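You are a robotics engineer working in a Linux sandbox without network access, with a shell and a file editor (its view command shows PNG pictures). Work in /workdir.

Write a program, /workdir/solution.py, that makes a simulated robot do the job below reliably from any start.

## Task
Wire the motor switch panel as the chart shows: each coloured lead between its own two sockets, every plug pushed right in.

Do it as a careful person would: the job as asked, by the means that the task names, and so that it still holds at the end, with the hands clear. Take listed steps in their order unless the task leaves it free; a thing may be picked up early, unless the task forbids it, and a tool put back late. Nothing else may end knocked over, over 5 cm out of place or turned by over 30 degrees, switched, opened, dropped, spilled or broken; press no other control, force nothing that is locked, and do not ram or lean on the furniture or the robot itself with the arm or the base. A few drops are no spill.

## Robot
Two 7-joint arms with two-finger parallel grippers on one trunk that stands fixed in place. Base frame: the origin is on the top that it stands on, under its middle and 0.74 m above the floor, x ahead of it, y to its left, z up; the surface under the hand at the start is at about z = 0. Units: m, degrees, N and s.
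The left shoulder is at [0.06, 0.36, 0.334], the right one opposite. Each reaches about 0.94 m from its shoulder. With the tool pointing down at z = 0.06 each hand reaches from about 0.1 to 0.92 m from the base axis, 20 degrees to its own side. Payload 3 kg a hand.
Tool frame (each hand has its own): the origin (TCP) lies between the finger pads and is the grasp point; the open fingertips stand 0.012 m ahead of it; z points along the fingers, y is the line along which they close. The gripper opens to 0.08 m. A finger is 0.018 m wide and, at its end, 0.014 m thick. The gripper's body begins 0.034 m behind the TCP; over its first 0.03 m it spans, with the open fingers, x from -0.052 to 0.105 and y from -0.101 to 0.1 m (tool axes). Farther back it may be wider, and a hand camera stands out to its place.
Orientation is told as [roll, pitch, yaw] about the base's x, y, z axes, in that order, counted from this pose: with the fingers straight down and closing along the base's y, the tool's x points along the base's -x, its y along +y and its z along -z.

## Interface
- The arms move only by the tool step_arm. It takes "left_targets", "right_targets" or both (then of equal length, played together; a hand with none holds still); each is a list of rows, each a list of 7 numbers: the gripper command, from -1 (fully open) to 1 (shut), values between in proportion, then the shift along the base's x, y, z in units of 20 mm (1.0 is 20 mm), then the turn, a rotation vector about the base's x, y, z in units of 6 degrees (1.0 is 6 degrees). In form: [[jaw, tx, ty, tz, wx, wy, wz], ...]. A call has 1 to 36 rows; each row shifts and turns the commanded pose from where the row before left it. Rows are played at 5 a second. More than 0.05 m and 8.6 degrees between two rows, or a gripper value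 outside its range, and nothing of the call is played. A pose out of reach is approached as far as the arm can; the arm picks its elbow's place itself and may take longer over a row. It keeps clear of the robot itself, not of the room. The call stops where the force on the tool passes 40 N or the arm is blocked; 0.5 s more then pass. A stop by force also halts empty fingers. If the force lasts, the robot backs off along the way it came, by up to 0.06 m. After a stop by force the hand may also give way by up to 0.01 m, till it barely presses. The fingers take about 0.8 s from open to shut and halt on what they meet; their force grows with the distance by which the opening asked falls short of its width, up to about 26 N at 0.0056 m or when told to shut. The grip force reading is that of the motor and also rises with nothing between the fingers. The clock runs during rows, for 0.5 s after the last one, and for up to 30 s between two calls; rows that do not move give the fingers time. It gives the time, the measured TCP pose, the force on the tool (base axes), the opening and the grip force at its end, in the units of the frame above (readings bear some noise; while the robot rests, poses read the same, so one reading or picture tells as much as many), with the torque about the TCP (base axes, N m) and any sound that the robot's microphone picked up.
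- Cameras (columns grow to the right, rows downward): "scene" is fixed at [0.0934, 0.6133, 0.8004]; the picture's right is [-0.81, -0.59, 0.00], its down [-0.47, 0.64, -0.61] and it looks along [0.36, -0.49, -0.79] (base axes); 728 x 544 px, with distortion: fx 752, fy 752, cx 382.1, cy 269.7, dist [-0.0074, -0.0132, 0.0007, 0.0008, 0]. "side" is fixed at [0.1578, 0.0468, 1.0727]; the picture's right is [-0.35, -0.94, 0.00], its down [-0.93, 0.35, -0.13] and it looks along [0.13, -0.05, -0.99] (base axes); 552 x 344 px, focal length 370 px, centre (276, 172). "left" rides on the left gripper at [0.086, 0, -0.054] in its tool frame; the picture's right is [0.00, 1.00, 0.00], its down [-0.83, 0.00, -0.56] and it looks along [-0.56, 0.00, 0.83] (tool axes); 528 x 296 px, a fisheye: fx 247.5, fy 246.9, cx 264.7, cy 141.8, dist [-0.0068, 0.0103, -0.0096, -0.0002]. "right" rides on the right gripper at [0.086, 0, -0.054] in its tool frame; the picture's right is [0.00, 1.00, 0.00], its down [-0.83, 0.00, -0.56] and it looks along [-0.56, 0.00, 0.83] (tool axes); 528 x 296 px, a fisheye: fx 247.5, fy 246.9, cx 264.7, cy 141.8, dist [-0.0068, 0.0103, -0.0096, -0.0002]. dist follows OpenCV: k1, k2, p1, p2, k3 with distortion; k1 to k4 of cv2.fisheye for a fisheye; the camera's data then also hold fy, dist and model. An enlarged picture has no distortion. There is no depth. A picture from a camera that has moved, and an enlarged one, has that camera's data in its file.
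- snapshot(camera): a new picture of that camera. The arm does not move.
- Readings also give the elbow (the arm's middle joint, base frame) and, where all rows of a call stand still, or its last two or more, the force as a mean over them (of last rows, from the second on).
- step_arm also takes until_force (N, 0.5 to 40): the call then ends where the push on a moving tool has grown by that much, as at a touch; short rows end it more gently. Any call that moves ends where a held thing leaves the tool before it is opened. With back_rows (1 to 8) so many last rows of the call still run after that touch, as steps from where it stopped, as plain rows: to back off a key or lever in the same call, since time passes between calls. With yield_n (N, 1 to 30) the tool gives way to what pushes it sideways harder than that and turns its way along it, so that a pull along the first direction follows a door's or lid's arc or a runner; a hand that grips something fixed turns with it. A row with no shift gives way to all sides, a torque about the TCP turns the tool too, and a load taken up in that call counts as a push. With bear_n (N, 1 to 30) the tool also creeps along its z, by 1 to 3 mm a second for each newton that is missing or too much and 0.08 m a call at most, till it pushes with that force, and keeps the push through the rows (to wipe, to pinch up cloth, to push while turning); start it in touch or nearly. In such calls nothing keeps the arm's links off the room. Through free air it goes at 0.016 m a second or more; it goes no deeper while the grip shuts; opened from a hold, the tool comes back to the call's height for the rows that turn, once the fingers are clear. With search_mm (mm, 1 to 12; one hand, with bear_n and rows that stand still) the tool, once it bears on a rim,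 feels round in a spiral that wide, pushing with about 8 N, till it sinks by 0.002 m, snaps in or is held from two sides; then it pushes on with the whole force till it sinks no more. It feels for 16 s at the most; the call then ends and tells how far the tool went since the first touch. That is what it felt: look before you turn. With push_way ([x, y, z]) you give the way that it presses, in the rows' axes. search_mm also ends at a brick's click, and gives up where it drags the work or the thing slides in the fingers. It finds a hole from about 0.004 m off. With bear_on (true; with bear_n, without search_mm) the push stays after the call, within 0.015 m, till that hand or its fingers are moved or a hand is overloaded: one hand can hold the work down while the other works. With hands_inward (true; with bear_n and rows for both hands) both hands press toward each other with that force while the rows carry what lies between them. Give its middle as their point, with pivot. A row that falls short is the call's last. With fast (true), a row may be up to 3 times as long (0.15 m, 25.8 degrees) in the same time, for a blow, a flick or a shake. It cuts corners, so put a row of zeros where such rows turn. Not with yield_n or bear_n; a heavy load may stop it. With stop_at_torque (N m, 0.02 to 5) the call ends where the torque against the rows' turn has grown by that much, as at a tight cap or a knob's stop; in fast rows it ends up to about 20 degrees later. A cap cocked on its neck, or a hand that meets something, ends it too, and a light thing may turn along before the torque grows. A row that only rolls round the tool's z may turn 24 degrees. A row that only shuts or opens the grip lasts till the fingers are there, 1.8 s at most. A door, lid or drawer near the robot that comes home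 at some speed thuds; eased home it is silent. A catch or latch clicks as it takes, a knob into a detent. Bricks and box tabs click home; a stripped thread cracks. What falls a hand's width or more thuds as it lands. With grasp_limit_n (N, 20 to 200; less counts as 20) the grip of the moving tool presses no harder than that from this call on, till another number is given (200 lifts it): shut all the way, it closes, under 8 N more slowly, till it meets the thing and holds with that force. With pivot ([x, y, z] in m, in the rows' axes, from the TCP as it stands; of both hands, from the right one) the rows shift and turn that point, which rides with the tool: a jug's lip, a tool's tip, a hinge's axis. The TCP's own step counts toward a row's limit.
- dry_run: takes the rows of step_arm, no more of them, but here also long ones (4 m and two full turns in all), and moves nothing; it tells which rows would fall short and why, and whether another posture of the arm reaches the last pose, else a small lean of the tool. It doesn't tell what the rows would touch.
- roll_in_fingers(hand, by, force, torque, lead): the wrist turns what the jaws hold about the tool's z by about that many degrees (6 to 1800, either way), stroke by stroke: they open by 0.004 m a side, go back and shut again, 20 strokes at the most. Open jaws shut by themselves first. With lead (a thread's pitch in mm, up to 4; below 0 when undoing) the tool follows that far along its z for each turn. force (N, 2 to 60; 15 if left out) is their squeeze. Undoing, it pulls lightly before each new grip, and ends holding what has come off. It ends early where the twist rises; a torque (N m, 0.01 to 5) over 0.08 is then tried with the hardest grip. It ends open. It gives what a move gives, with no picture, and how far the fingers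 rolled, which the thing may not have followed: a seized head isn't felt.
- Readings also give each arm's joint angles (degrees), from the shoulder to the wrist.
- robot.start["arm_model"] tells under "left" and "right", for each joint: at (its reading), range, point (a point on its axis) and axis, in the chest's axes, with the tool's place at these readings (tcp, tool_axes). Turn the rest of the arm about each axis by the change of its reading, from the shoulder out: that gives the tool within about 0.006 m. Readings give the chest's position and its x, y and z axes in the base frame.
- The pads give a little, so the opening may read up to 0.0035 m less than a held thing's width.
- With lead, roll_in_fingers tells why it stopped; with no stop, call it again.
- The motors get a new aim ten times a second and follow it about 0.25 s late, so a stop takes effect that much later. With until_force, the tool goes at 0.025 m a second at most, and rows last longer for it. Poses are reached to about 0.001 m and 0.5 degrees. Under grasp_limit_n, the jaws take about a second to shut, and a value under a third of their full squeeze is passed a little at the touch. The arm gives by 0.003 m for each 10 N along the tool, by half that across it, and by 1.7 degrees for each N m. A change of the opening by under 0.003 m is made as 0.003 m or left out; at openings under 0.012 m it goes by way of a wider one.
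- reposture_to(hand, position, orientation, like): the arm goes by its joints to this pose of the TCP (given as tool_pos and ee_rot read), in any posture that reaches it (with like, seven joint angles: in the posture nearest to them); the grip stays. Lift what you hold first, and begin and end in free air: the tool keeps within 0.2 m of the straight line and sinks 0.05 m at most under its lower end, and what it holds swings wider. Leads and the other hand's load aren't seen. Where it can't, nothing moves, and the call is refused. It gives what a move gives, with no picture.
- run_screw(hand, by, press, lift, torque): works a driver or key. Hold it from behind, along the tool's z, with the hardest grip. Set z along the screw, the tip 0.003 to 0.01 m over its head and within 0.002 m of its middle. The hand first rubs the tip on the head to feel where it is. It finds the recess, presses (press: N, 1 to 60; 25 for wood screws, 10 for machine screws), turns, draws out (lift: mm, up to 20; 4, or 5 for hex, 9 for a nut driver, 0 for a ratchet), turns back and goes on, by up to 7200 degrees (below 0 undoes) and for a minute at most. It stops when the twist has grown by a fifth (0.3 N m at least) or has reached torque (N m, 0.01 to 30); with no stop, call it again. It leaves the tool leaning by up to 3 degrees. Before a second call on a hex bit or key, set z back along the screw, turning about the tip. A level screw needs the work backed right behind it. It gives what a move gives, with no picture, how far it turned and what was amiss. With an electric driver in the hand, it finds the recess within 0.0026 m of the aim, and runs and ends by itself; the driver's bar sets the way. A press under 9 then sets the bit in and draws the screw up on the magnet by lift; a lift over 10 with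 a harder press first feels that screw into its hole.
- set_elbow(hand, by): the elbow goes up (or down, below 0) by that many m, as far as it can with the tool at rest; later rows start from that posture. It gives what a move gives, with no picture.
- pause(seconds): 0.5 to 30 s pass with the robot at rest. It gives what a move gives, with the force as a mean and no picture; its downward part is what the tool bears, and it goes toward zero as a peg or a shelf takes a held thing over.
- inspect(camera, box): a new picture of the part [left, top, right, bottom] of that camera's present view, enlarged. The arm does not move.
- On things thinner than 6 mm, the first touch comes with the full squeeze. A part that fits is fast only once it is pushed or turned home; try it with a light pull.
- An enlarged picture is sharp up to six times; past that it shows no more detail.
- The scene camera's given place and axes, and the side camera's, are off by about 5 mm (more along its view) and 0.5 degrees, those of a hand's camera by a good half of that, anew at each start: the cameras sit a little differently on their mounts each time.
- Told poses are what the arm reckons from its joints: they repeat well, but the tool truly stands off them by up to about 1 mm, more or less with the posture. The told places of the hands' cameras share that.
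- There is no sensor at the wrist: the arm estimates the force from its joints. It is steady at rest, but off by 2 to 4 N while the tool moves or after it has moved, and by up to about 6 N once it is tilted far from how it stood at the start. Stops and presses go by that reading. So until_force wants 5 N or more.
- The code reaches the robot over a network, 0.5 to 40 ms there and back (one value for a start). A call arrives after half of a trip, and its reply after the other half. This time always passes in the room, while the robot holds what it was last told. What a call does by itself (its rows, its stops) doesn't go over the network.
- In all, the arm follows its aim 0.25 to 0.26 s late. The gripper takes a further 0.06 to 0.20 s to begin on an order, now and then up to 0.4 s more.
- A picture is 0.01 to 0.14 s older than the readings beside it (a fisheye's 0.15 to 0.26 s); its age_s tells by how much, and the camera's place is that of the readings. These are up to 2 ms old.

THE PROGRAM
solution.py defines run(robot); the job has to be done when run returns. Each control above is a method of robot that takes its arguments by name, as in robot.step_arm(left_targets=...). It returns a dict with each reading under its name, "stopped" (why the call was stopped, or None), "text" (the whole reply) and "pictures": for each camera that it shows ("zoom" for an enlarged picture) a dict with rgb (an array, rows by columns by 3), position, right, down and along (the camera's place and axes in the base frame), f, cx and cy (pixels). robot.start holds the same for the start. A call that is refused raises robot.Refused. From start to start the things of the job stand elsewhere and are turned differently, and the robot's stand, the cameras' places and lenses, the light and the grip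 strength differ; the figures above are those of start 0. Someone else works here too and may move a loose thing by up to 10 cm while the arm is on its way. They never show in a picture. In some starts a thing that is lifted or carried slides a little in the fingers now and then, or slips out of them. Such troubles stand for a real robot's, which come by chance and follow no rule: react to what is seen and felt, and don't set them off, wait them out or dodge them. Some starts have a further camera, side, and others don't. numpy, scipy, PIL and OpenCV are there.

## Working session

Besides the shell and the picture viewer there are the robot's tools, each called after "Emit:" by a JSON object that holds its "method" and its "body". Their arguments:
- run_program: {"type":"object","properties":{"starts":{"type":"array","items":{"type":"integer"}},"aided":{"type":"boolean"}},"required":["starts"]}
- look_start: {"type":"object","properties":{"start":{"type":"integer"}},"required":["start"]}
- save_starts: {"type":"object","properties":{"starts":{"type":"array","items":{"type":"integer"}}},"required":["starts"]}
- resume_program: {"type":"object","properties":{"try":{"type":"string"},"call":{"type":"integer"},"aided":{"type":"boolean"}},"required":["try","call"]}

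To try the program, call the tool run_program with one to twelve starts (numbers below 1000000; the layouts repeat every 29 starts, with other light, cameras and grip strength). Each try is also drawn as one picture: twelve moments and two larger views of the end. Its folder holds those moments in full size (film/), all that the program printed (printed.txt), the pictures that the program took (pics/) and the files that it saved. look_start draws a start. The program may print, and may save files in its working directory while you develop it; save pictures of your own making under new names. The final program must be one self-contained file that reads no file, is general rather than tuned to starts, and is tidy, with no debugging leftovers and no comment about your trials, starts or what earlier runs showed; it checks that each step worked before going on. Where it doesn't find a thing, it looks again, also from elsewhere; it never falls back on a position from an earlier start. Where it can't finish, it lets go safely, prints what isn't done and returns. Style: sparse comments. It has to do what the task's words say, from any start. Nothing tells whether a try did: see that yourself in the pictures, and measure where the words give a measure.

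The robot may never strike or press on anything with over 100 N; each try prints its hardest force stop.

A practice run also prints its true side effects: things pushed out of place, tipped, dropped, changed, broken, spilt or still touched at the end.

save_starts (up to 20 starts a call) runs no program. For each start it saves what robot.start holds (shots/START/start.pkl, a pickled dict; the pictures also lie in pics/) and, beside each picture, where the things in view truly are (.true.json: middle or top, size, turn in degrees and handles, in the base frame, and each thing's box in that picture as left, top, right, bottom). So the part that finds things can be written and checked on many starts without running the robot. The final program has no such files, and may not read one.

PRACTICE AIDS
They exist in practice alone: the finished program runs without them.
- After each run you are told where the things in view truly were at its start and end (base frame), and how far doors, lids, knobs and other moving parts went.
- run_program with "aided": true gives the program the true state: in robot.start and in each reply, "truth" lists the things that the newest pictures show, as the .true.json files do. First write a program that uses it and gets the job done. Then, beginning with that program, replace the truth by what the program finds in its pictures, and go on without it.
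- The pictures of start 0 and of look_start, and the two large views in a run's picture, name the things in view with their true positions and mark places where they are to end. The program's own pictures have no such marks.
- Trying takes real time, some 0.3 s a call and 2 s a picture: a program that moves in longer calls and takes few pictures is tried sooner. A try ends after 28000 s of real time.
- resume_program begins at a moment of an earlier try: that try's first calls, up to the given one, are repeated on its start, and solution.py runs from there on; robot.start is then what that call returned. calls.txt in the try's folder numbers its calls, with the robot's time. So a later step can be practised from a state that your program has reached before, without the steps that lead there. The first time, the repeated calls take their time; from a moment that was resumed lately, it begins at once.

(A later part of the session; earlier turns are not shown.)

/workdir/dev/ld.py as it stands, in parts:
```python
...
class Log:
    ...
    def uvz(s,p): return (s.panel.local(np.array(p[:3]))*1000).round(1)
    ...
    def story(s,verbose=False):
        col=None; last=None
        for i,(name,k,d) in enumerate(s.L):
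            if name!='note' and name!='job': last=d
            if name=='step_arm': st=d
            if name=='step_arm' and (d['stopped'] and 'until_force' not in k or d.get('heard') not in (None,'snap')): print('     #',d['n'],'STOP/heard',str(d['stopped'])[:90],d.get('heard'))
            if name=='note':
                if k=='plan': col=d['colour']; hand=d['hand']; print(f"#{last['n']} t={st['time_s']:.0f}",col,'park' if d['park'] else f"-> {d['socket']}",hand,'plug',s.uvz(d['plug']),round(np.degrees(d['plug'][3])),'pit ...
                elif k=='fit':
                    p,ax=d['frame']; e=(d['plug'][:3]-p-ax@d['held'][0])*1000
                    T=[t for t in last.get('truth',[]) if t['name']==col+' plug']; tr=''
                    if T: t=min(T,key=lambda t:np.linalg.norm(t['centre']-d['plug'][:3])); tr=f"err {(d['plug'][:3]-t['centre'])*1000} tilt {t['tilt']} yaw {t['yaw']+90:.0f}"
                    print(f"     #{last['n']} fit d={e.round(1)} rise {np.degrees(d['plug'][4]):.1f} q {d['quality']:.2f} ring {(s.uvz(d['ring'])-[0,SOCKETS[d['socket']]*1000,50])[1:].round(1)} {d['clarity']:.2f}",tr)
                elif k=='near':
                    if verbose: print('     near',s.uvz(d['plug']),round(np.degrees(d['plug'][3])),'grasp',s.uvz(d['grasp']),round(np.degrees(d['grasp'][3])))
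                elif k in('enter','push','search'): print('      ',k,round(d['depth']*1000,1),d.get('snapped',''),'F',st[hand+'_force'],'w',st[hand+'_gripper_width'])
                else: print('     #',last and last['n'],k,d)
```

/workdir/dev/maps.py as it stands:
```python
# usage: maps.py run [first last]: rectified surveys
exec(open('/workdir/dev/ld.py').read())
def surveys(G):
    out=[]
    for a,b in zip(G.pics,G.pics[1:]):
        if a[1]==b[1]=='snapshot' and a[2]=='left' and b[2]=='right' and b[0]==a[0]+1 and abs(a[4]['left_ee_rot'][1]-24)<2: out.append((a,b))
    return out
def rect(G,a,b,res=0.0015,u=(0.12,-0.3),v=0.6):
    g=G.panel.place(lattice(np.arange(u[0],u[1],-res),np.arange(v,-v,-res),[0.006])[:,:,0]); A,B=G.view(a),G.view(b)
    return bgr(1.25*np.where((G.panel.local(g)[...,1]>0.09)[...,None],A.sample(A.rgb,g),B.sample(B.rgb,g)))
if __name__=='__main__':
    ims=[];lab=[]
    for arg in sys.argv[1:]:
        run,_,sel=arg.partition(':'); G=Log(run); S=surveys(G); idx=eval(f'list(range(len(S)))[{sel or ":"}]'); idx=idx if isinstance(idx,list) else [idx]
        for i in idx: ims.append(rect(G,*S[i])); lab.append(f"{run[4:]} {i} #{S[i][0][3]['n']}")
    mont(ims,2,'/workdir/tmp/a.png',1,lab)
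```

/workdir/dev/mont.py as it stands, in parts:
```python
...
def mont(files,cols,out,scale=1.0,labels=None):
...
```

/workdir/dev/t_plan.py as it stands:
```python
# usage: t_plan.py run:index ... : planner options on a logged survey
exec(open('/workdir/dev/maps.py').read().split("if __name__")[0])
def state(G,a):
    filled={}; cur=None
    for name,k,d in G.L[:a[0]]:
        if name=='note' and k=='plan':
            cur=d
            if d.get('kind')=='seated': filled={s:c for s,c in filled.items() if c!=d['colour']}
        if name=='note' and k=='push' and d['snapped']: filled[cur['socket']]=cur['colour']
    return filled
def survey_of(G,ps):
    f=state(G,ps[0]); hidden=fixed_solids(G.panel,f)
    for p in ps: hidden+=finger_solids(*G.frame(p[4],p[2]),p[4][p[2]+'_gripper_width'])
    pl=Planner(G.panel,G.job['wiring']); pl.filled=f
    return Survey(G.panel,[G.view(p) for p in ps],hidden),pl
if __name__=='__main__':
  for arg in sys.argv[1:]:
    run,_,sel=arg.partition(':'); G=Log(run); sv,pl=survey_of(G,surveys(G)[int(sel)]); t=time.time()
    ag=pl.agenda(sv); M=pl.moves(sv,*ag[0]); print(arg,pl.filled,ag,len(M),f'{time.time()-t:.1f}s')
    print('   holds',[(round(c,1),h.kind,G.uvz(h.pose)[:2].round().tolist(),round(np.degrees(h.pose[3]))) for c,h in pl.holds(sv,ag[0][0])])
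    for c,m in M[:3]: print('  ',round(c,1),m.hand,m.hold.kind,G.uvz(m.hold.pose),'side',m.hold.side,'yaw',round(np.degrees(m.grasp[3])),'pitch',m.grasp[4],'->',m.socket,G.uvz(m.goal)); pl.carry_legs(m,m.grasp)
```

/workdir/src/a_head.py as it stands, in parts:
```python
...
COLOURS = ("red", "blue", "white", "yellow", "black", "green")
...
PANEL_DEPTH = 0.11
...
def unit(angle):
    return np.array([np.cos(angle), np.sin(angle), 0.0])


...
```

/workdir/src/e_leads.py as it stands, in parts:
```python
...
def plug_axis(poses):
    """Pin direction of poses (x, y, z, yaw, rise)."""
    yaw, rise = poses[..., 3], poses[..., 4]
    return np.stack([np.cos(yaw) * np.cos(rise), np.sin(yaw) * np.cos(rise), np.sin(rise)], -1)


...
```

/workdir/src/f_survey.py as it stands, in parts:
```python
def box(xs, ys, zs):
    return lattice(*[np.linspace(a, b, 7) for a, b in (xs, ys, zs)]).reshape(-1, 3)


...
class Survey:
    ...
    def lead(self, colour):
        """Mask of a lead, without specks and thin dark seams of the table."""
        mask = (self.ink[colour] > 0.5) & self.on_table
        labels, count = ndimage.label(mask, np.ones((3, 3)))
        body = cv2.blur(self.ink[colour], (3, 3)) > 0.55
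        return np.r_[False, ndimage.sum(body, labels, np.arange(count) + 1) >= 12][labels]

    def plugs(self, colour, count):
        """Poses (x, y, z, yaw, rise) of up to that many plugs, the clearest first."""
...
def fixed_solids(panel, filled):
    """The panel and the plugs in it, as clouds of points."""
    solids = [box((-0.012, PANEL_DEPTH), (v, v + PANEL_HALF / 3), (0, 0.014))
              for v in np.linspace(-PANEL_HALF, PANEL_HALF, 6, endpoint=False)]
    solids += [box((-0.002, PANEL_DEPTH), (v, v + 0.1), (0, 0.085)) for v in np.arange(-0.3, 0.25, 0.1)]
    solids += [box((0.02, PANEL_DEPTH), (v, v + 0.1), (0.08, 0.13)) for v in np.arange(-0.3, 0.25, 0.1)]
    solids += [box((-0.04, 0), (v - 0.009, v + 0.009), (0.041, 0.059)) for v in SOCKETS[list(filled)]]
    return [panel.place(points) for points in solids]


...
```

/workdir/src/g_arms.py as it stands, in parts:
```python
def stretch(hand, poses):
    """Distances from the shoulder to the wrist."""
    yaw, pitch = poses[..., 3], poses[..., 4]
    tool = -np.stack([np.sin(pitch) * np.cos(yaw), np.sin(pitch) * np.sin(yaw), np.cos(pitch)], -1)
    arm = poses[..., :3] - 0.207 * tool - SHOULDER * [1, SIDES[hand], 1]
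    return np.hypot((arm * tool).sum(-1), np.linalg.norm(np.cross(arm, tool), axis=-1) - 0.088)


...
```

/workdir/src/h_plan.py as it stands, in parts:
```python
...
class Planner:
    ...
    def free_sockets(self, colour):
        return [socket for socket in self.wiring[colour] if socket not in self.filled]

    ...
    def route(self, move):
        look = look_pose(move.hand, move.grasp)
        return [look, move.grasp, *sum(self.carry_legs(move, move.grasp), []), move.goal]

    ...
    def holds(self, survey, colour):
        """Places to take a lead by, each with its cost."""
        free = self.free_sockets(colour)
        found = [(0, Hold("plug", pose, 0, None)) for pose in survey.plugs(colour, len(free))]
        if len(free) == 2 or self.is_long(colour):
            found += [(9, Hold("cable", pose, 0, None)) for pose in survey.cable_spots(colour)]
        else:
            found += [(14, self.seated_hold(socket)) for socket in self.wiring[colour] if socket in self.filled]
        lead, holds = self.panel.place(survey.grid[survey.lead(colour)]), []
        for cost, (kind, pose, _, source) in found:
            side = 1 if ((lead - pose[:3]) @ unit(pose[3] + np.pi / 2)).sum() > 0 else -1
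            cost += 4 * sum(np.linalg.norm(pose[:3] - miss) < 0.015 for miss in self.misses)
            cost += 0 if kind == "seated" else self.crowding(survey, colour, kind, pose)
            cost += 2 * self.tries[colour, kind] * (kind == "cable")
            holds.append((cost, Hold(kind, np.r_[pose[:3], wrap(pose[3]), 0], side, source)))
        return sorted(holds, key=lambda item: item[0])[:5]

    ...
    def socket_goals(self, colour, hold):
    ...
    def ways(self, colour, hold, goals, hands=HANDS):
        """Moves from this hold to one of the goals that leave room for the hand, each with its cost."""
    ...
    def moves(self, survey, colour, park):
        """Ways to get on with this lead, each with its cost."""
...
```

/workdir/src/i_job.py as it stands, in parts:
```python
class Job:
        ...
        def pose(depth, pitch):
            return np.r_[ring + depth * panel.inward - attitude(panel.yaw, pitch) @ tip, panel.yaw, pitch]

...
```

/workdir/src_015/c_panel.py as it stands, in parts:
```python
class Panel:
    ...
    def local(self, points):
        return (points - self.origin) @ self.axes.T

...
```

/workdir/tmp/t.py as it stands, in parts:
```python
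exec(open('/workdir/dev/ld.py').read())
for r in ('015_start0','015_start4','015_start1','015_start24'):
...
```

```bash
cd /workdir && python3 - <<'EOF'
p='dev/t_plan.py'; s=open(p).read()
s=s.replace("M=pl.moves(sv,*ag[0]);","M=sorted([o for o in pl.moves(sv,*ag[0]) if o[0]<np.inf],key=lambda o:o[0]);")
s=s.replace("print(arg,pl.filled,ag,len(M)","print(arg,sorted(pl.filled),ag[:2],len(M)")
s=s.replace("for c,m in M[:3]:","for c,m in M[:2]:")
open(p,'w').write(s)
EOF
python3 dev/t_plan.py $(for i in 0 1 2 3 4 5 6 7 8 9 10 12 13 14 16; do echo 015_start0:$i; done) | cut -c1-200
```

```text
015_start0:0 [] [('yellow', True), ('green', True)] 162 1.0s
   holds [(np.float32(0.0), 'plug', [-78.0, 293.0], 0), (np.float32(0.0), 'plug', [-80.0, 247.0], 0), (np.float32(9.0), 'cable', [-145.0, 298.0], 0), (np.float32(9.0), 'cable', [-147.0, 248.0], 0), (n
   1.7 left plug [-79.7 247.    6. ] side 1 yaw 0 pitch 0.0 -> None [ 71.  500.   14.2]
   1.7 right plug [-79.7 247.    6. ] side 1 yaw 0 pitch 0.0 -> None [ -49.  -620.    14.2]
015_start0:1 [] [('green', True), ('blue', False)] 152 0.8s
   holds [(np.float32(0.0), 'plug', [-97.0, 191.0], -12), (np.float32(0.4), 'plug', [-106.0, 146.0], -12), (np.float32(9.0), 'cable', [-125.0, 196.0], -10), (np.float32(9.0), 'cable', [-162.0, 205.0],
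   2.8 right plug [-97.3 190.7   6. ] side -1 yaw -12 pitch 0.0 -> None [  71.  -500.    14.2]
   2.8 right plug [-97.3 190.7   6. ] side -1 yaw -12 pitch 0.0 -> None [  71.  -530.    14.2]
015_start0:2 [] [('blue', False), ('yellow', False)] 119 0.6s
   holds [(np.float32(0.0), 'plug', [-49.0, 107.0], -9), (np.float32(0.0), 'plug', [-84.0, -105.0], -8), (np.float32(9.0), 'cable', [-83.0, 112.0], -10), (np.float32(9.0), 'cable', [-103.0, 116.0], -1
   0.7 left plug [ -84.3 -104.7    6. ] side 1 yaw -8 pitch 0.0 -> 7 [-45.  -83.   49.2]
   1.1 left plug [ -84.3 -104.7    6. ] side 1 yaw -8 pitch -0.13 -> 7 [-46.1 -83.   47.2]
015_start0:3 [7] [('blue', False), ('yellow', False)] 88 0.4s
   holds [(np.float32(0.0), 'plug', [-49.0, 108.0], -9), (np.float32(9.0), 'cable', [-95.0, 114.0], -10), (np.float32(9.0), 'cable', [-111.0, 116.0], -10), (np.float32(9.0), 'cable', [-79.0, 112.0], -
   1.0 right plug [-49.3 108.    6. ] side -1 yaw -9 pitch -0.25 -> 1 [-47.3 223.   45.4]
   1.6 right plug [-49.3 108.    6. ] side -1 yaw -9 pitch -0.13 -> 1 [-46.1 223.   47.2]
015_start0:4 [1, 7] [('yellow', False), ('white', False)] 94 1.2s
   holds [(np.float32(0.2), 'plug', [-41.0, 529.0], 5), (np.float32(1.4), 'plug', [-57.0, 584.0], 7), (np.float32(9.0), 'cable', [-92.0, 525.0], 20), (np.float32(9.0), 'cable', [-121.0, 576.0], 10), (
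   1.3 left plug [-41.  528.7   6. ] side 1 yaw 5 pitch 0.0 -> 6 [-45.  -45.   49.2]
   1.8 left plug [-41.  528.7   6. ] side 1 yaw 5 pitch -0.13 -> 6 [-46.1 -45.   47.2]
015_start0:5 [1, 6, 7] [('yellow', False), ('white', False)] 122 0.6s
   holds [(np.float32(0.0), 'plug', [-49.0, 19.0], 17), (14, 'seated', [-10.0, -45.0], 0)]
   2.0 left plug [-48.7  19.3   6. ] side -1 yaw 5 pitch -0.25 -> 5 [-47.3  19.   45.4]
   2.1 right plug [-48.7  19.3   6. ] side -1 yaw 5 pitch -0.25 -> 5 [-47.3  19.   45.4]
015_start0:6 [1, 5, 6, 7] [('white', False), ('red', False)] 140 1.1s
   holds [(np.float32(0.0), 'plug', [-41.0, 412.0], -21), (np.float32(0.0), 'plug', [-57.0, 368.0], -20), (np.float32(9.0), 'cable', [-80.0, 427.0], -20), (np.float32(9.0), 'cable', [-150.0, 404.0], -
   6.8 left plug [-41.  411.7   6. ] side -1 yaw -21 pitch 0.0 -> None [ 71.  560.   14.2]
   6.9 left plug [-41.  411.7   6. ] side -1 yaw -21 pitch 0.0 -> None [ 71.  590.   14.2]
015_start0:7 [1, 3, 5, 6, 7] [('white', False), ('red', False)] 114 0.5s
   holds [(np.float32(0.4), 'plug', [-60.0, 47.0], -35), (14, 'seated', [-10.0, 121.0], 0)]
   3.0 right plug [-60.   46.7   6. ] side 1 yaw -12 pitch -0.13 -> 4 [-46.1  57.   47.2]
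   3.0 left plug [-60.   46.7   6. ] side 1 yaw -12 pitch -0.13 -> 4 [-46.1  57.   47.2]
015_start0:8 [1, 3, 4, 5, 6, 7] [('red', False), ('red', True)] 168 1.0s
   holds [(np.float32(0.0), 'plug', [-110.0, -168.0], 16), (np.float32(0.0), 'plug', [-98.0, -212.0], 17), (np.float32(9.0), 'cable', [-183.0, -238.0], 10), (np.float32(9.0), 'cable', [-168.0, -233.0]
   2.7 left plug [ -98. -212.    6.] side 1 yaw 17 pitch 0.0 -> 0 [-45.  261.   49.2]
   3.2 left plug [ -98. -212.    6.] side 1 yaw 17 pitch -0.13 -> 0 [-46.1 261.   47.2]
015_start0:9 [0, 1, 3, 4, 5, 6, 7] [('red', False), ('black', False)] 105 0.5s
   holds [(np.float32(0.0), 'plug', [-43.0, 334.0], 24), (14, 'seated', [-10.0, 261.0], 0)]
   3.6 right plug [-43.3 333.7   6. ] side -1 yaw 7 pitch -0.25 -> 2 [-47.3 159.   45.4]
   3.7 right plug [-43.3 333.7   6. ] side -1 yaw 1 pitch -0.13 -> 2 [-46.1 159.   47.2]
015_start0:10 [0, 1, 2, 3, 4, 5, 6, 7] [('black', False), ('green', False)] 177 0.9s
   holds [(np.float32(0.0), 'plug', [-45.0, -285.0], -13), (np.float32(0.0), 'plug', [-56.0, -329.0], -13), (np.float32(9.0), 'cable', [-107.0, -318.0], -10), (np.float32(9.0), 'cable', [-73.0, -278.0
   2.5 left plug [ -45.  -284.7    6. ] side -1 yaw -13 pitch -0.25 -> 8 [ -50.3 -121.    45.4]
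   2.5 left plug [ -45.  -284.7    6. ] side -1 yaw -13 pitch -0.25 -> 8 [ -47.3 -121.    45.4]
015_start0:12 [0, 1, 2, 3, 4, 5, 6, 7, 10] [('black', False), ('green', False)] 53 0.3s
   holds [(np.float32(0.0), 'plug', [-26.0, -263.0], 6), (14, 'seated', [-10.0, -223.0], 0)]
   4.8 left plug [ -26.3 -263.3    6. ] side 1 yaw 0 pitch -0.32 -> 8 [ -51.1 -121.    44.4]
   6.7 right plug [ -26.3 -263.3    6. ] side 1 yaw 0 pitch -0.32 -> 8 [ -51.1 -121.    44.4]
015_start0:13 [0, 1, 2, 3, 4, 5, 6, 7, 8, 10] [('green', False)] 58 0.5s
   holds [(np.float32(0.0), 'plug', [-41.0, -471.0], -9), (np.float32(0.0), 'plug', [-63.0, -525.0], -9)]
   5.5 right plug [ -40.7 -471.3    6. ] side -1 yaw -9 pitch -0.25 -> 11 [ -47.3 -261.    45.4]
   6.8 right plug [ -40.7 -471.3    6. ] side -1 yaw -9 pitch -0.25 -> 11 [ -50.3 -261.    45.4]
015_start0:14 [0, 1, 2, 3, 4, 5, 6, 7, 8, 10, 11] [('green', False)] 67 0.4s
   holds [(np.float32(0.0), 'plug', [-47.0, -341.0], -27), (14, 'seated', [-10.0, -261.0], 0)]
   5.4 left plug [ -47.  -341.3    6. ] side 1 yaw -9 pitch -0.25 -> 9 [ -50.3 -159.    45.4]
   5.6 left plug [ -47.  -341.3    6. ] side 1 yaw -9 pitch -0.25 -> 9 [ -47.3 -159.    45.4]
015_start0:16 [0, 1, 2, 3, 4, 5, 6, 7, 8, 10, 11] [('green', False)] 62 0.4s
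   holds [(np.float32(0.0), 'plug', [-27.0, -325.0], -7), (14, 'seated', [-10.0, -261.0], 0)]
   5.2 right plug [ -27.3 -325.3    6. ] side 1 yaw 10 pitch -0.25 -> 9 [ -47.3 -159.    45.4]
   5.9 right plug [ -27.3 -325.3    6. ] side 1 yaw 4 pitch -0.25 -> 9 [ -50.3 -159.    45.4]
```

```bash
cd /workdir && cat > dev/t_dbg.py <<'EOF'
exec(open('/workdir/dev/t_plan.py').read().split("if __name__")[0].replace('exec(open(\'/workdir/dev/maps.py\').read().split("',"#"))  if 0 else None
exec(open('/workdir/dev/maps.py').read().split("if __name__")[0])
src=open('/workdir/dev/t_plan.py').read(); exec(src[src.index('def state'):src.rindex("if __name__")])
G=Log('015_start0'); sv,pl=survey_of(G,surveys(G)[6])
for c,h in pl.holds(sv,'white')[:2]:
    print(c,h); print(pl.socket_goals('white',h))
    for cost,m in sorted(pl.ways('white',h,pl.socket_goals('white',h)),key=lambda o:o[0])[:3]:
        print(cost,m.hand,m.socket,m.grasp,(stretch(m.hand,np.array(pl.route(m)))*1000).round())
EOF
python3 dev/t_dbg.py
```

```text
0.0 Hold(kind='plug', pose=array([ 0.39,  0.37,  0.01, -0.37,  0.  ]), side=-1, source=None)
[Goal(cost=np.float64(8.22857142857143), u=-0.036, v=np.float64(0.121), socket=3), Goal(cost=np.float64(13.5), u=-0.036, v=np.float64(0.057), socket=4)]
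9.386346980280296 left 3 [ 0.38  0.37  0.01 -0.37  0.  ] [252. 258. 257. 250. 252. 311. 419. 443. 413. 356. 325. 307. 348. 348.]
10.419908596923708 left 3 [ 0.38  0.37  0.01 -0.37 -0.13] [251. 241. 251. 254. 256. 282. 397. 419. 390. 335. 306. 291. 332. 332.]
11.532067129970905 left 3 [ 0.38  0.38  0.01 -0.37 -0.25] [259. 230. 255. 259. 251. 255. 377. 398. 369. 317. 291. 279. 319. 319.]
0.0 Hold(kind='plug', pose=array([ 0.37,  0.33,  0.01, -0.36,  0.  ]), side=-1, source=None)
[Goal(cost=np.float64(8.22857142857143), u=-0.036, v=np.float64(0.121), socket=3), Goal(cost=np.float64(13.5), u=-0.036, v=np.float64(0.057), socket=4)]
9.724669413644389 left 3 [ 0.36  0.33  0.01 -0.36  0.  ] [258. 244. 253. 258. 260. 300. 419. 443. 413. 356. 325. 307. 348. 348.]
9.780230308635602 right 3 [ 0.36  0.33  0.01 -0.36  0.  ] [666. 676. 670. 666. 670. 689. 498. 518. 493. 445. 434. 433. 465. 465.]
9.937579892283983 right 3 [ 0.36  0.33  0.01 -0.36 -0.25] [666. 676. 669. 665. 669. 676. 463. 480. 456. 413. 406. 411. 441. 441.]
```

```bash
cd /workdir && cat > dev/masks.py <<'EOF'
# usage: masks.py run:idx ... lead masks + plugs
exec(open('/workdir/dev/maps.py').read().split("if __name__")[0])
src=open('/workdir/dev/t_plan.py').read(); exec(src[src.index('def state'):src.rindex("if __name__")])
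COL=dict(red=(0,0,255),blue=(255,80,0),white=(255,255,255),yellow=(0,220,255),black=(0,0,0),green=(0,170,0))
def draw(sv,pl):
    im=np.full(sv.bare.shape+(3,),90,np.uint8); im[sv.on_table]=140
    for c in COLOURS: im[sv.lead(c)]=COL[c]
    im=np.ascontiguousarray(im)
    for c in COLOURS:
        for p in sv.plugs(c,len(pl.free_sockets(c))):
            a,b=[tuple(((sv.panel.local(q)[:2]-[sv.US[0],sv.VS[0]])/sv.STEP)[::-1].round().astype(int)) for q in (p[:3],p[:3]+0.035*plug_axis(p))]
            cv2.line(im,a,b,(255,0,255),1)
    return np.ascontiguousarray(im[::-1,::-1])
if __name__=='__main__':
    ims=[];lab=[]
    for arg in sys.argv[1:]:
        run,_,sel=arg.partition(':'); G=Log(run); S=surveys(G)
        for i in sel.split(','): ims.append(draw(*survey_of(G,S[int(i)]))); lab.append(f"{run[4:]} {i}")
    mont(ims,2,'/workdir/tmp/a.png',1,lab)
EOF
python3 dev/masks.py 015_start0:0,6,12 015_start4:0 015_start7:0 015_start24:0
```

```text
(no output)
```

View /workdir/tmp/a.png

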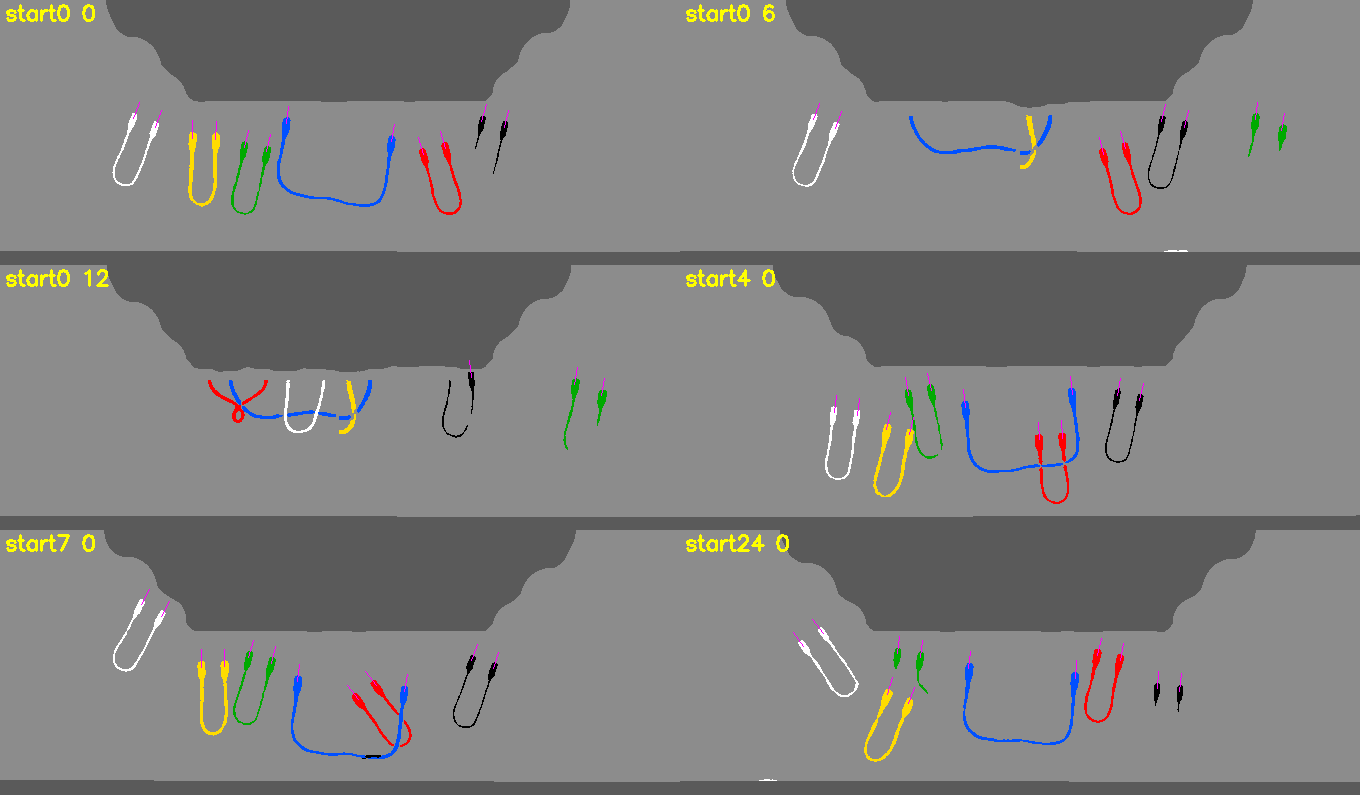

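```bash
cd /workdir && python3 - <<'EOF'
p='src/h_plan.py'; s=open(p).read()
s=s.replace("side = 1 if ((lead - pose[:3]) @ unit(pose[3] + np.pi / 2)).sum() > 0 else -1","side = 1 if np.clip((lead - pose[:3]) @ unit(pose[3] + np.pi / 2), -0.04, 0.04).sum() > 0 else -1")
open(p,'w').write(s)
p='src/f_survey.py'; s=open(p).read()
s=s.replace("""    solids += [box((0.02, PANEL_DEPTH), (v, v + 0.1), (0.08, 0.13)) for v in np.arange(-0.3, 0.25, 0.1)]
""","""    solids += [box((0.02, PANEL_DEPTH), (v, v + 0.1), (0.08, 0.1)) for v in np.arange(-0.2, 0.25, 0.1)]
    solids += [box((0.02, PANEL_DEPTH), (-0.3, -0.19), (0.08, 0.13))]
""")
open(p,'w').write(s)
p='dev/ld.py'; s=open(p).read()
s=s.replace("                else: print('     #',last and last['n'],k,d)","""                elif k=='seat': print(f"       seat {d['socket']} {d['score']:.2f} rough {s.uvz(d['rough'])[0]+26:.1f} depth {(d['depth'] or 0)*1000:.2f}") if verbose else None
                else: print('     #',last and last['n'],k,d)""")
open(p,'w').write(s)
EOF
python3 dev/t_plan.py 015_start0:6 015_start4:0 015_start7:0 | cut -c1-200; bash dev/build.sh
```

```text
015_start0:6 [1, 5, 6, 7] [('white', False), ('red', False)] 140 1.3s
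   holds [(np.float32(0.0), 'plug', [-41.0, 412.0], -21), (np.float32(0.0), 'plug', [-57.0, 368.0], -20), (np.float32(9.0), 'cable', [-80.0, 427.0], -20), (np.float32(9.0), 'cable', [-150.0, 404.0], -
   1.5 left plug [-57.3 368.3   6. ] side 1 yaw -20 pitch 0.0 -> 4 [-45.   57.   49.2]
   1.7 right plug [-57.3 368.3   6. ] side 1 yaw -20 pitch 0.0 -> 4 [-45.   57.   49.2]
015_start4:0 [] [('red', True), ('yellow', True)] 201 1.1s
   holds [(np.float32(0.0), 'plug', [-151.0, -41.0], 4), (np.float32(0.4), 'plug', [-147.0, -87.0], 5), (np.float32(9.0), 'cable', [-213.0, -44.0], 0), (np.float32(9.0), 'cable', [-209.0, -92.0], 10),
   1.6 right plug [-151.  -41.    6.] side -1 yaw 4 pitch 0.0 -> None [  11.  -560.    14.2]
   1.7 right plug [-151.  -41.    6.] side -1 yaw 4 pitch 0.0 -> None [  71.  -530.    14.2]
015_start7:0 [] [('red', True), ('yellow', True)] 240 1.2s
   holds [(np.float32(0.0), 'plug', [-112.0, -74.0], 37), (np.float32(0.0), 'plug', [-139.0, -37.0], 38), (np.float32(9.0), 'cable', [-180.0, -68.0], 30), (np.float32(9.0), 'cable', [-167.0, -56.0], 4
   1.4 right plug [-139.3  -37.     6. ] side -1 yaw 38 pitch 0.0 -> None [  71.  -500.    14.2]
   1.4 right plug [-139.3  -37.     6. ] side -1 yaw 38 pitch 0.0 -> None [  71.  -530.    14.2]
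1294 solution.py
```

Emit:
{"method": "run_program", "body": {"starts": [4,8,19,26,27], "aided": true}}

```text
start 4: the program ran to its end; ended at 436 s after 309 calls; force stops 0; side effects: none; picture: runs/017_start4/film.png
truly, at the start (base frame, m): yellow link lead middle [0.214, 0.219, 0.003]; yellow plug middle [0.299, 0.223, 0.006], turned -102.0 degrees; yellow plug middle [0.29, 0.178, 0.006], turned -102.0 degrees; green link lead middle [0.292, 0.142, 0.003]; green plug middle [0.368, 0.181, 0.006], turned -78.0 degrees; green plug middle [0.377, 0.136, 0.006], turned -78.0 degrees; blue link lead middle [0.255, -0.051, 0.003]; blue plug middle [0.344, 0.068, 0.006], turned -84.0 degrees; blue plug middle [0.369, -0.146, 0.006], turned -84.0 degrees; red link lead middle [0.198, -0.109, 0.004]; red plug middle [0.279, -0.08, 0.006], turned -86.0 degrees; red plug middle [0.281, -0.126, 0.006], turned -85.0 degrees; black link lead middle [0.282, -0.241, 0.003]; black plug middle [0.367, -0.236, 0.006], turned -102.0 degrees; black plug middle [0.358, -0.281, 0.006], turned -101.0 degrees; white link lead middle [0.249, 0.319, 0.003]
truly, at the end (base frame, m): yellow link lead middle [0.341, -0.055, 0.032]; yellow plug middle [0.42, -0.022, 0.05], turned -90.0 degrees; yellow plug middle [0.42, -0.086, 0.05], turned -90.0 degrees; green link lead middle [0.352, -0.249, 0.034]; green plug middle [0.42, -0.302, 0.05], turned -91.0 degrees; green plug middle [0.42, -0.2, 0.05], turned -90.0 degrees; blue link lead middle [0.341, 0.029, 0.028]; blue plug middle [0.42, 0.182, 0.05], turned -90.0 degrees; blue plug middle [0.42, -0.124, 0.05], turned -90.0 degrees; red link lead middle [0.354, 0.167, 0.036]; red plug middle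 [0.42, 0.118, 0.05], turned -91.0 degrees; red plug middle [0.42, 0.22, 0.05], turned -90.0 degrees; black link lead middle [0.342, -0.212, 0.035]; black plug middle [0.42, -0.162, 0.05], turned -90.0 degrees; black plug middle [0.42, -0.264, 0.05], turned -90.0 degrees; white link lead middle [0.339, 0.047, 0.037]
All six leads are wired and every plug is right in.

start 8: the program ran to its end; ended at 547 s after 399 calls; force stops 0; side effects: none; picture: runs/017_start8/film.png
truly, at the start (base frame, m): yellow link lead middle [0.203, 0.155, 0.003]; yellow plug middle [0.284, 0.181, 0.006], turned -87.0 degrees; yellow plug middle [0.286, 0.138, 0.006], turned -85.0 degrees; green link lead middle [0.288, 0.104, 0.003]; green plug middle [0.365, 0.141, 0.006], turned -79.0 degrees; green plug middle [0.373, 0.096, 0.006], turned -80.0 degrees; blue link lead middle [0.227, -0.053, 0.003]; blue plug middle [0.303, 0.075, 0.006], turned -77.0 degrees; blue plug middle [0.351, -0.134, 0.006], turned -77.0 degrees; red link lead middle [0.284, -0.24, 0.005]; red plug middle [0.356, -0.191, 0.006], turned -68.0 degrees; red plug middle [0.366, -0.23, 0.006], turned -68.0 degrees; black link lead middle [0.29, -0.296, 0.004]; black plug middle [0.368, -0.329, 0.006], turned -125.0 degrees; black plug middle [0.348, -0.356, 0.006], turned -120.0 degrees; white link lead middle [0.347, 0.326, 0.003]
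truly, at the end (base frame, m): yellow link lead middle [0.34, -0.055, 0.034]; yellow plug middle [0.42, -0.022, 0.05], turned -90.0 degrees; yellow plug middle [0.42, -0.086, 0.05], turned -90.0 degrees; green link lead middle [0.352, -0.25, 0.034]; green plug middle [0.42, -0.302, 0.05], turned -90.0 degrees; green plug middle [0.42, -0.2, 0.05], turned -89.0 degrees; blue link lead middle [0.341, 0.03, 0.029]; blue plug middle [0.42, 0.182, 0.05], turned -90.0 degrees; blue plug middle [0.42, -0.124, 0.05], turned -90.0 degrees; red link lead middle [0.353, 0.167, 0.037]; red plug middle [0.42, 0.118, 0.05], turned -91.0 degrees; red plug middle [0.42, 0.22, 0.05], turned -89.0 degrees; black link lead middle [0.342, -0.212, 0.038]; black plug middle [0.42, -0.264, 0.05], turned 90.0 degrees; black plug middle [0.42, -0.162, 0.05], turned 90.0 degrees; white link lead middle [0.34, 0.048, 0.034]
All six leads are wired and every plug is right in.

start 19: the program ran to its end; ended at 528 s after 357 calls; force stops 2, the hardest at 41 N; side effects: none; picture: runs/017_start19/film.png
truly, at the start (base frame, m): yellow link lead middle [0.242, 0.23, 0.003]; yellow plug middle [0.327, 0.243, 0.006], turned -97.0 degrees; yellow plug middle [0.321, 0.198, 0.006], turned -97.0 degrees; green link lead middle [0.23, 0.105, 0.003]; green plug middle [0.304, 0.149, 0.006], turned -74.0 degrees; green plug middle [0.316, 0.105, 0.006], turned -74.0 degrees; blue link lead middle [0.234, -0.009, 0.003]; blue plug middle [0.376, 0.035, 0.006], turned -119.0 degrees; blue plug middle [0.271, -0.152, 0.006], turned -119.0 degrees; red link lead middle [0.308, -0.166, 0.003]; red plug middle [0.38, -0.115, 0.006], turned -85.0 degrees; red plug middle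 [0.384, -0.161, 0.006], turned -85.0 degrees; black link lead middle [0.269, -0.367, 0.003]; black plug middle [0.343, -0.323, 0.006], turned -75.0 degrees; black plug middle [0.355, -0.367, 0.006], turned -75.0 degrees; white link lead middle [0.387, 0.422, 0.003]
truly, at the end (base frame, m): yellow link lead middle [0.34, -0.054, 0.034]; yellow plug middle [0.42, -0.022, 0.05], turned -90.0 degrees; yellow plug middle [0.42, -0.086, 0.05], turned -90.0 degrees; green link lead middle [0.353, -0.247, 0.033]; green plug middle [0.42, -0.302, 0.05], turned -90.0 degrees; green plug middle [0.42, -0.2, 0.05], turned -90.0 degrees; blue link lead middle [0.348, 0.025, 0.031]; blue plug middle [0.42, 0.182, 0.05], turned -90.0 degrees; blue plug middle [0.42, -0.124, 0.05], turned -90.0 degrees; red link lead middle [0.361, 0.15, 0.031]; red plug middle [0.42, 0.118, 0.05], turned -90.0 degrees; red plug middle [0.42, 0.22, 0.05], turned -90.0 degrees; black link lead middle [0.343, -0.213, 0.034]; black plug middle [0.42, -0.162, 0.05], turned -90.0 degrees; black plug middle [0.42, -0.264, 0.05], turned -89.0 degrees; white link lead middle [0.34, 0.048, 0.035]
Trying again: the white plug did not go home
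Trying again: a motion was stopped: stopped in row 18 (right hand): the force on the tool passed its limit at 40 N (the readings are from after the stop); the commanded pose is now the measured one
All six leads are wired and every plug is right in.

start 26: the program ran to its end; ended at 651 s after 692 calls; force stops 0; side effects: none; picture: runs/017_start26/film.png
truly, at the start (base frame, m): yellow link lead middle [0.24, 0.339, 0.003]; yellow plug middle [0.31, 0.388, 0.006], turned -70.0 degrees; yellow plug middle [0.326, 0.345, 0.006], turned -72.0 degrees; green link lead middle [0.217, 0.286, 0.005]; green plug middle [0.295, 0.262, 0.006], turned -120.0 degrees; green plug middle [0.29, 0.246, 0.006], turned -105.0 degrees; blue link lead middle [0.261, 0.133, 0.003]; blue plug middle [0.375, 0.249, 0.006], turned -93.0 degrees; blue plug middle [0.365, 0.034, 0.006], turned -93.0 degrees; red link lead middle [0.223, -0.033, 0.003]; red plug middle [0.296, 0.012, 0.006], turned -74.0 degrees; red plug middle [0.309, -0.032, 0.006], turned -74.0 degrees; black link lead middle [0.313, -0.247, 0.003]; black plug middle [0.383, -0.197, 0.006], turned -70.0 degrees; black plug middle [0.399, -0.241, 0.006], turned -70.0 degrees; white link lead middle [0.346, 0.532, 0.003]
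truly, at the end (base frame, m): yellow link lead middle [0.34, 0.096, 0.034]; yellow plug middle [0.42, 0.128, 0.05], turned -90.0 degrees; yellow plug middle [0.42, 0.064, 0.05], turned -90.0 degrees; green link lead middle [0.354, -0.097, 0.034]; green plug middle [0.42, -0.152, 0.05], turned -90.0 degrees; green plug middle [0.42, -0.05, 0.05], turned -89.0 degrees; blue link lead middle [0.337, 0.172, 0.027]; blue plug middle [0.42, 0.332, 0.05], turned -90.0 degrees; blue plug middle [0.42, 0.026, 0.05], turned -90.0 degrees; red link lead middle [0.353, 0.317, 0.035]; red plug middle [0.42, 0.268, 0.05], turned -90.0 degrees; red plug middle [0.42, 0.37, 0.05], turned -90.0 degrees; black link lead middle [0.345, -0.064, 0.03]; black plug middle [0.42, -0.012, 0.05], turned -90.0 degrees; black plug middle [0.42, -0.114, 0.05], turned -90.0 degrees; white link lead middle [0.34, 0.198, 0.035]
Trying again: no lead is in sight and in reach
Trying again: a motion was stopped: out of reach
Trying again: no lead is in sight and in reach
Trying again: no lead is in sight and in reach
Trying again: the fingers met something beside the green lead
Trying again: the fingers met something beside the green lead
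Trying again: the fingers met something beside the green lead
Trying again: the fingers met something beside the green lead
Trying again: the fingers met something beside the green lead
Trying again: the fingers met something beside the green lead
All six leads are wired and every plug is right in.

start 27: the program ran to its end; ended at 620 s after 829 calls; force stops 0; side effects: none; picture: runs/017_start27/film.png
truly, at the start (base frame, m): yellow link lead middle [0.221, 0.317, 0.003]; yellow plug middle [0.304, 0.337, 0.006], turned -92.0 degrees; yellow plug middle [0.303, 0.291, 0.006], turned -92.0 degrees; green link lead middle [0.225, 0.214, 0.003]; green plug middle [0.304, 0.249, 0.006], turned -78.0 degrees; green plug middle [0.305, 0.22, 0.006], turned -71.0 degrees; blue link lead middle [0.201, 0.055, 0.003]; blue plug middle [0.315, 0.142, 0.006], turned -101.0 degrees; blue plug middle [0.29, -0.06, 0.006], turned -96.0 degrees; red link lead middle [0.233, -0.155, 0.003]; red plug middle [0.302, -0.105, 0.006], turned -70.0 degrees; red plug middle [0.318, -0.148, 0.006], turned -70.0 degrees; black link lead middle [0.248, -0.233, 0.003]; black plug middle [0.331, -0.214, 0.006], turned -93.0 degrees; black plug middle [0.329, -0.26, 0.006], turned -93.0 degrees; white link lead middle [0.332, 0.486, 0.003]
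truly, at the end (base frame, m): yellow link lead middle [0.29, 0.046, 0.034]; yellow plug middle [0.37, 0.078, 0.05], turned -90.0 degrees; yellow plug middle [0.37, 0.014, 0.05], turned -90.0 degrees; green link lead middle [0.247, -0.216, 0.017]; green plug middle [0.37, -0.202, 0.05], turned -90.0 degrees; green plug middle [0.158, -0.307, 0.007], turned 146.0 degrees; blue link lead middle [0.292, 0.13, 0.029]; blue plug middle [0.37, 0.282, 0.05], turned -90.0 degrees; blue plug middle [0.37, -0.024, 0.05], turned -90.0 degrees; red link lead middle [0.303, 0.268, 0.039]; red plug middle [0.37, 0.218, 0.05], turned -90.0 degrees; red plug middle [0.37, 0.32, 0.05], turned -90.0 degrees; black link lead middle [0.292, -0.112, 0.035]; black plug middle [0.37, -0.062, 0.05], turned -90.0 degrees; black plug middle [0.37, -0.164, 0.05], turned -90.0 degrees; white link lead middle [0.29, 0.148, 0.035]
Trying again: a motion was stopped: out of reach
Trying again: a motion was stopped: out of reach
Trying again: no lead is in sight and in reach
Trying again: no lead is in sight and in reach
Trying again: the green lead is no longer where it was
Trying again: a motion was stopped: out of reach
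Trying again: no lead is in sight and in reach
Trying again: the green lead is no longer where it was
Trying again: no lead is in sight and in reach
Trying again: no lead is in sight and in reach
Trying again: the green lead is no longer where it was
Trying again: no lead is in sight and in reach
Trying again: no lead is in sight and in reach
Trying again: the green lead is no longer where it was
Trying again: no lead is in sight and in reach
Giving up: too many attempts failed
Not done: the green lead is not wired
```

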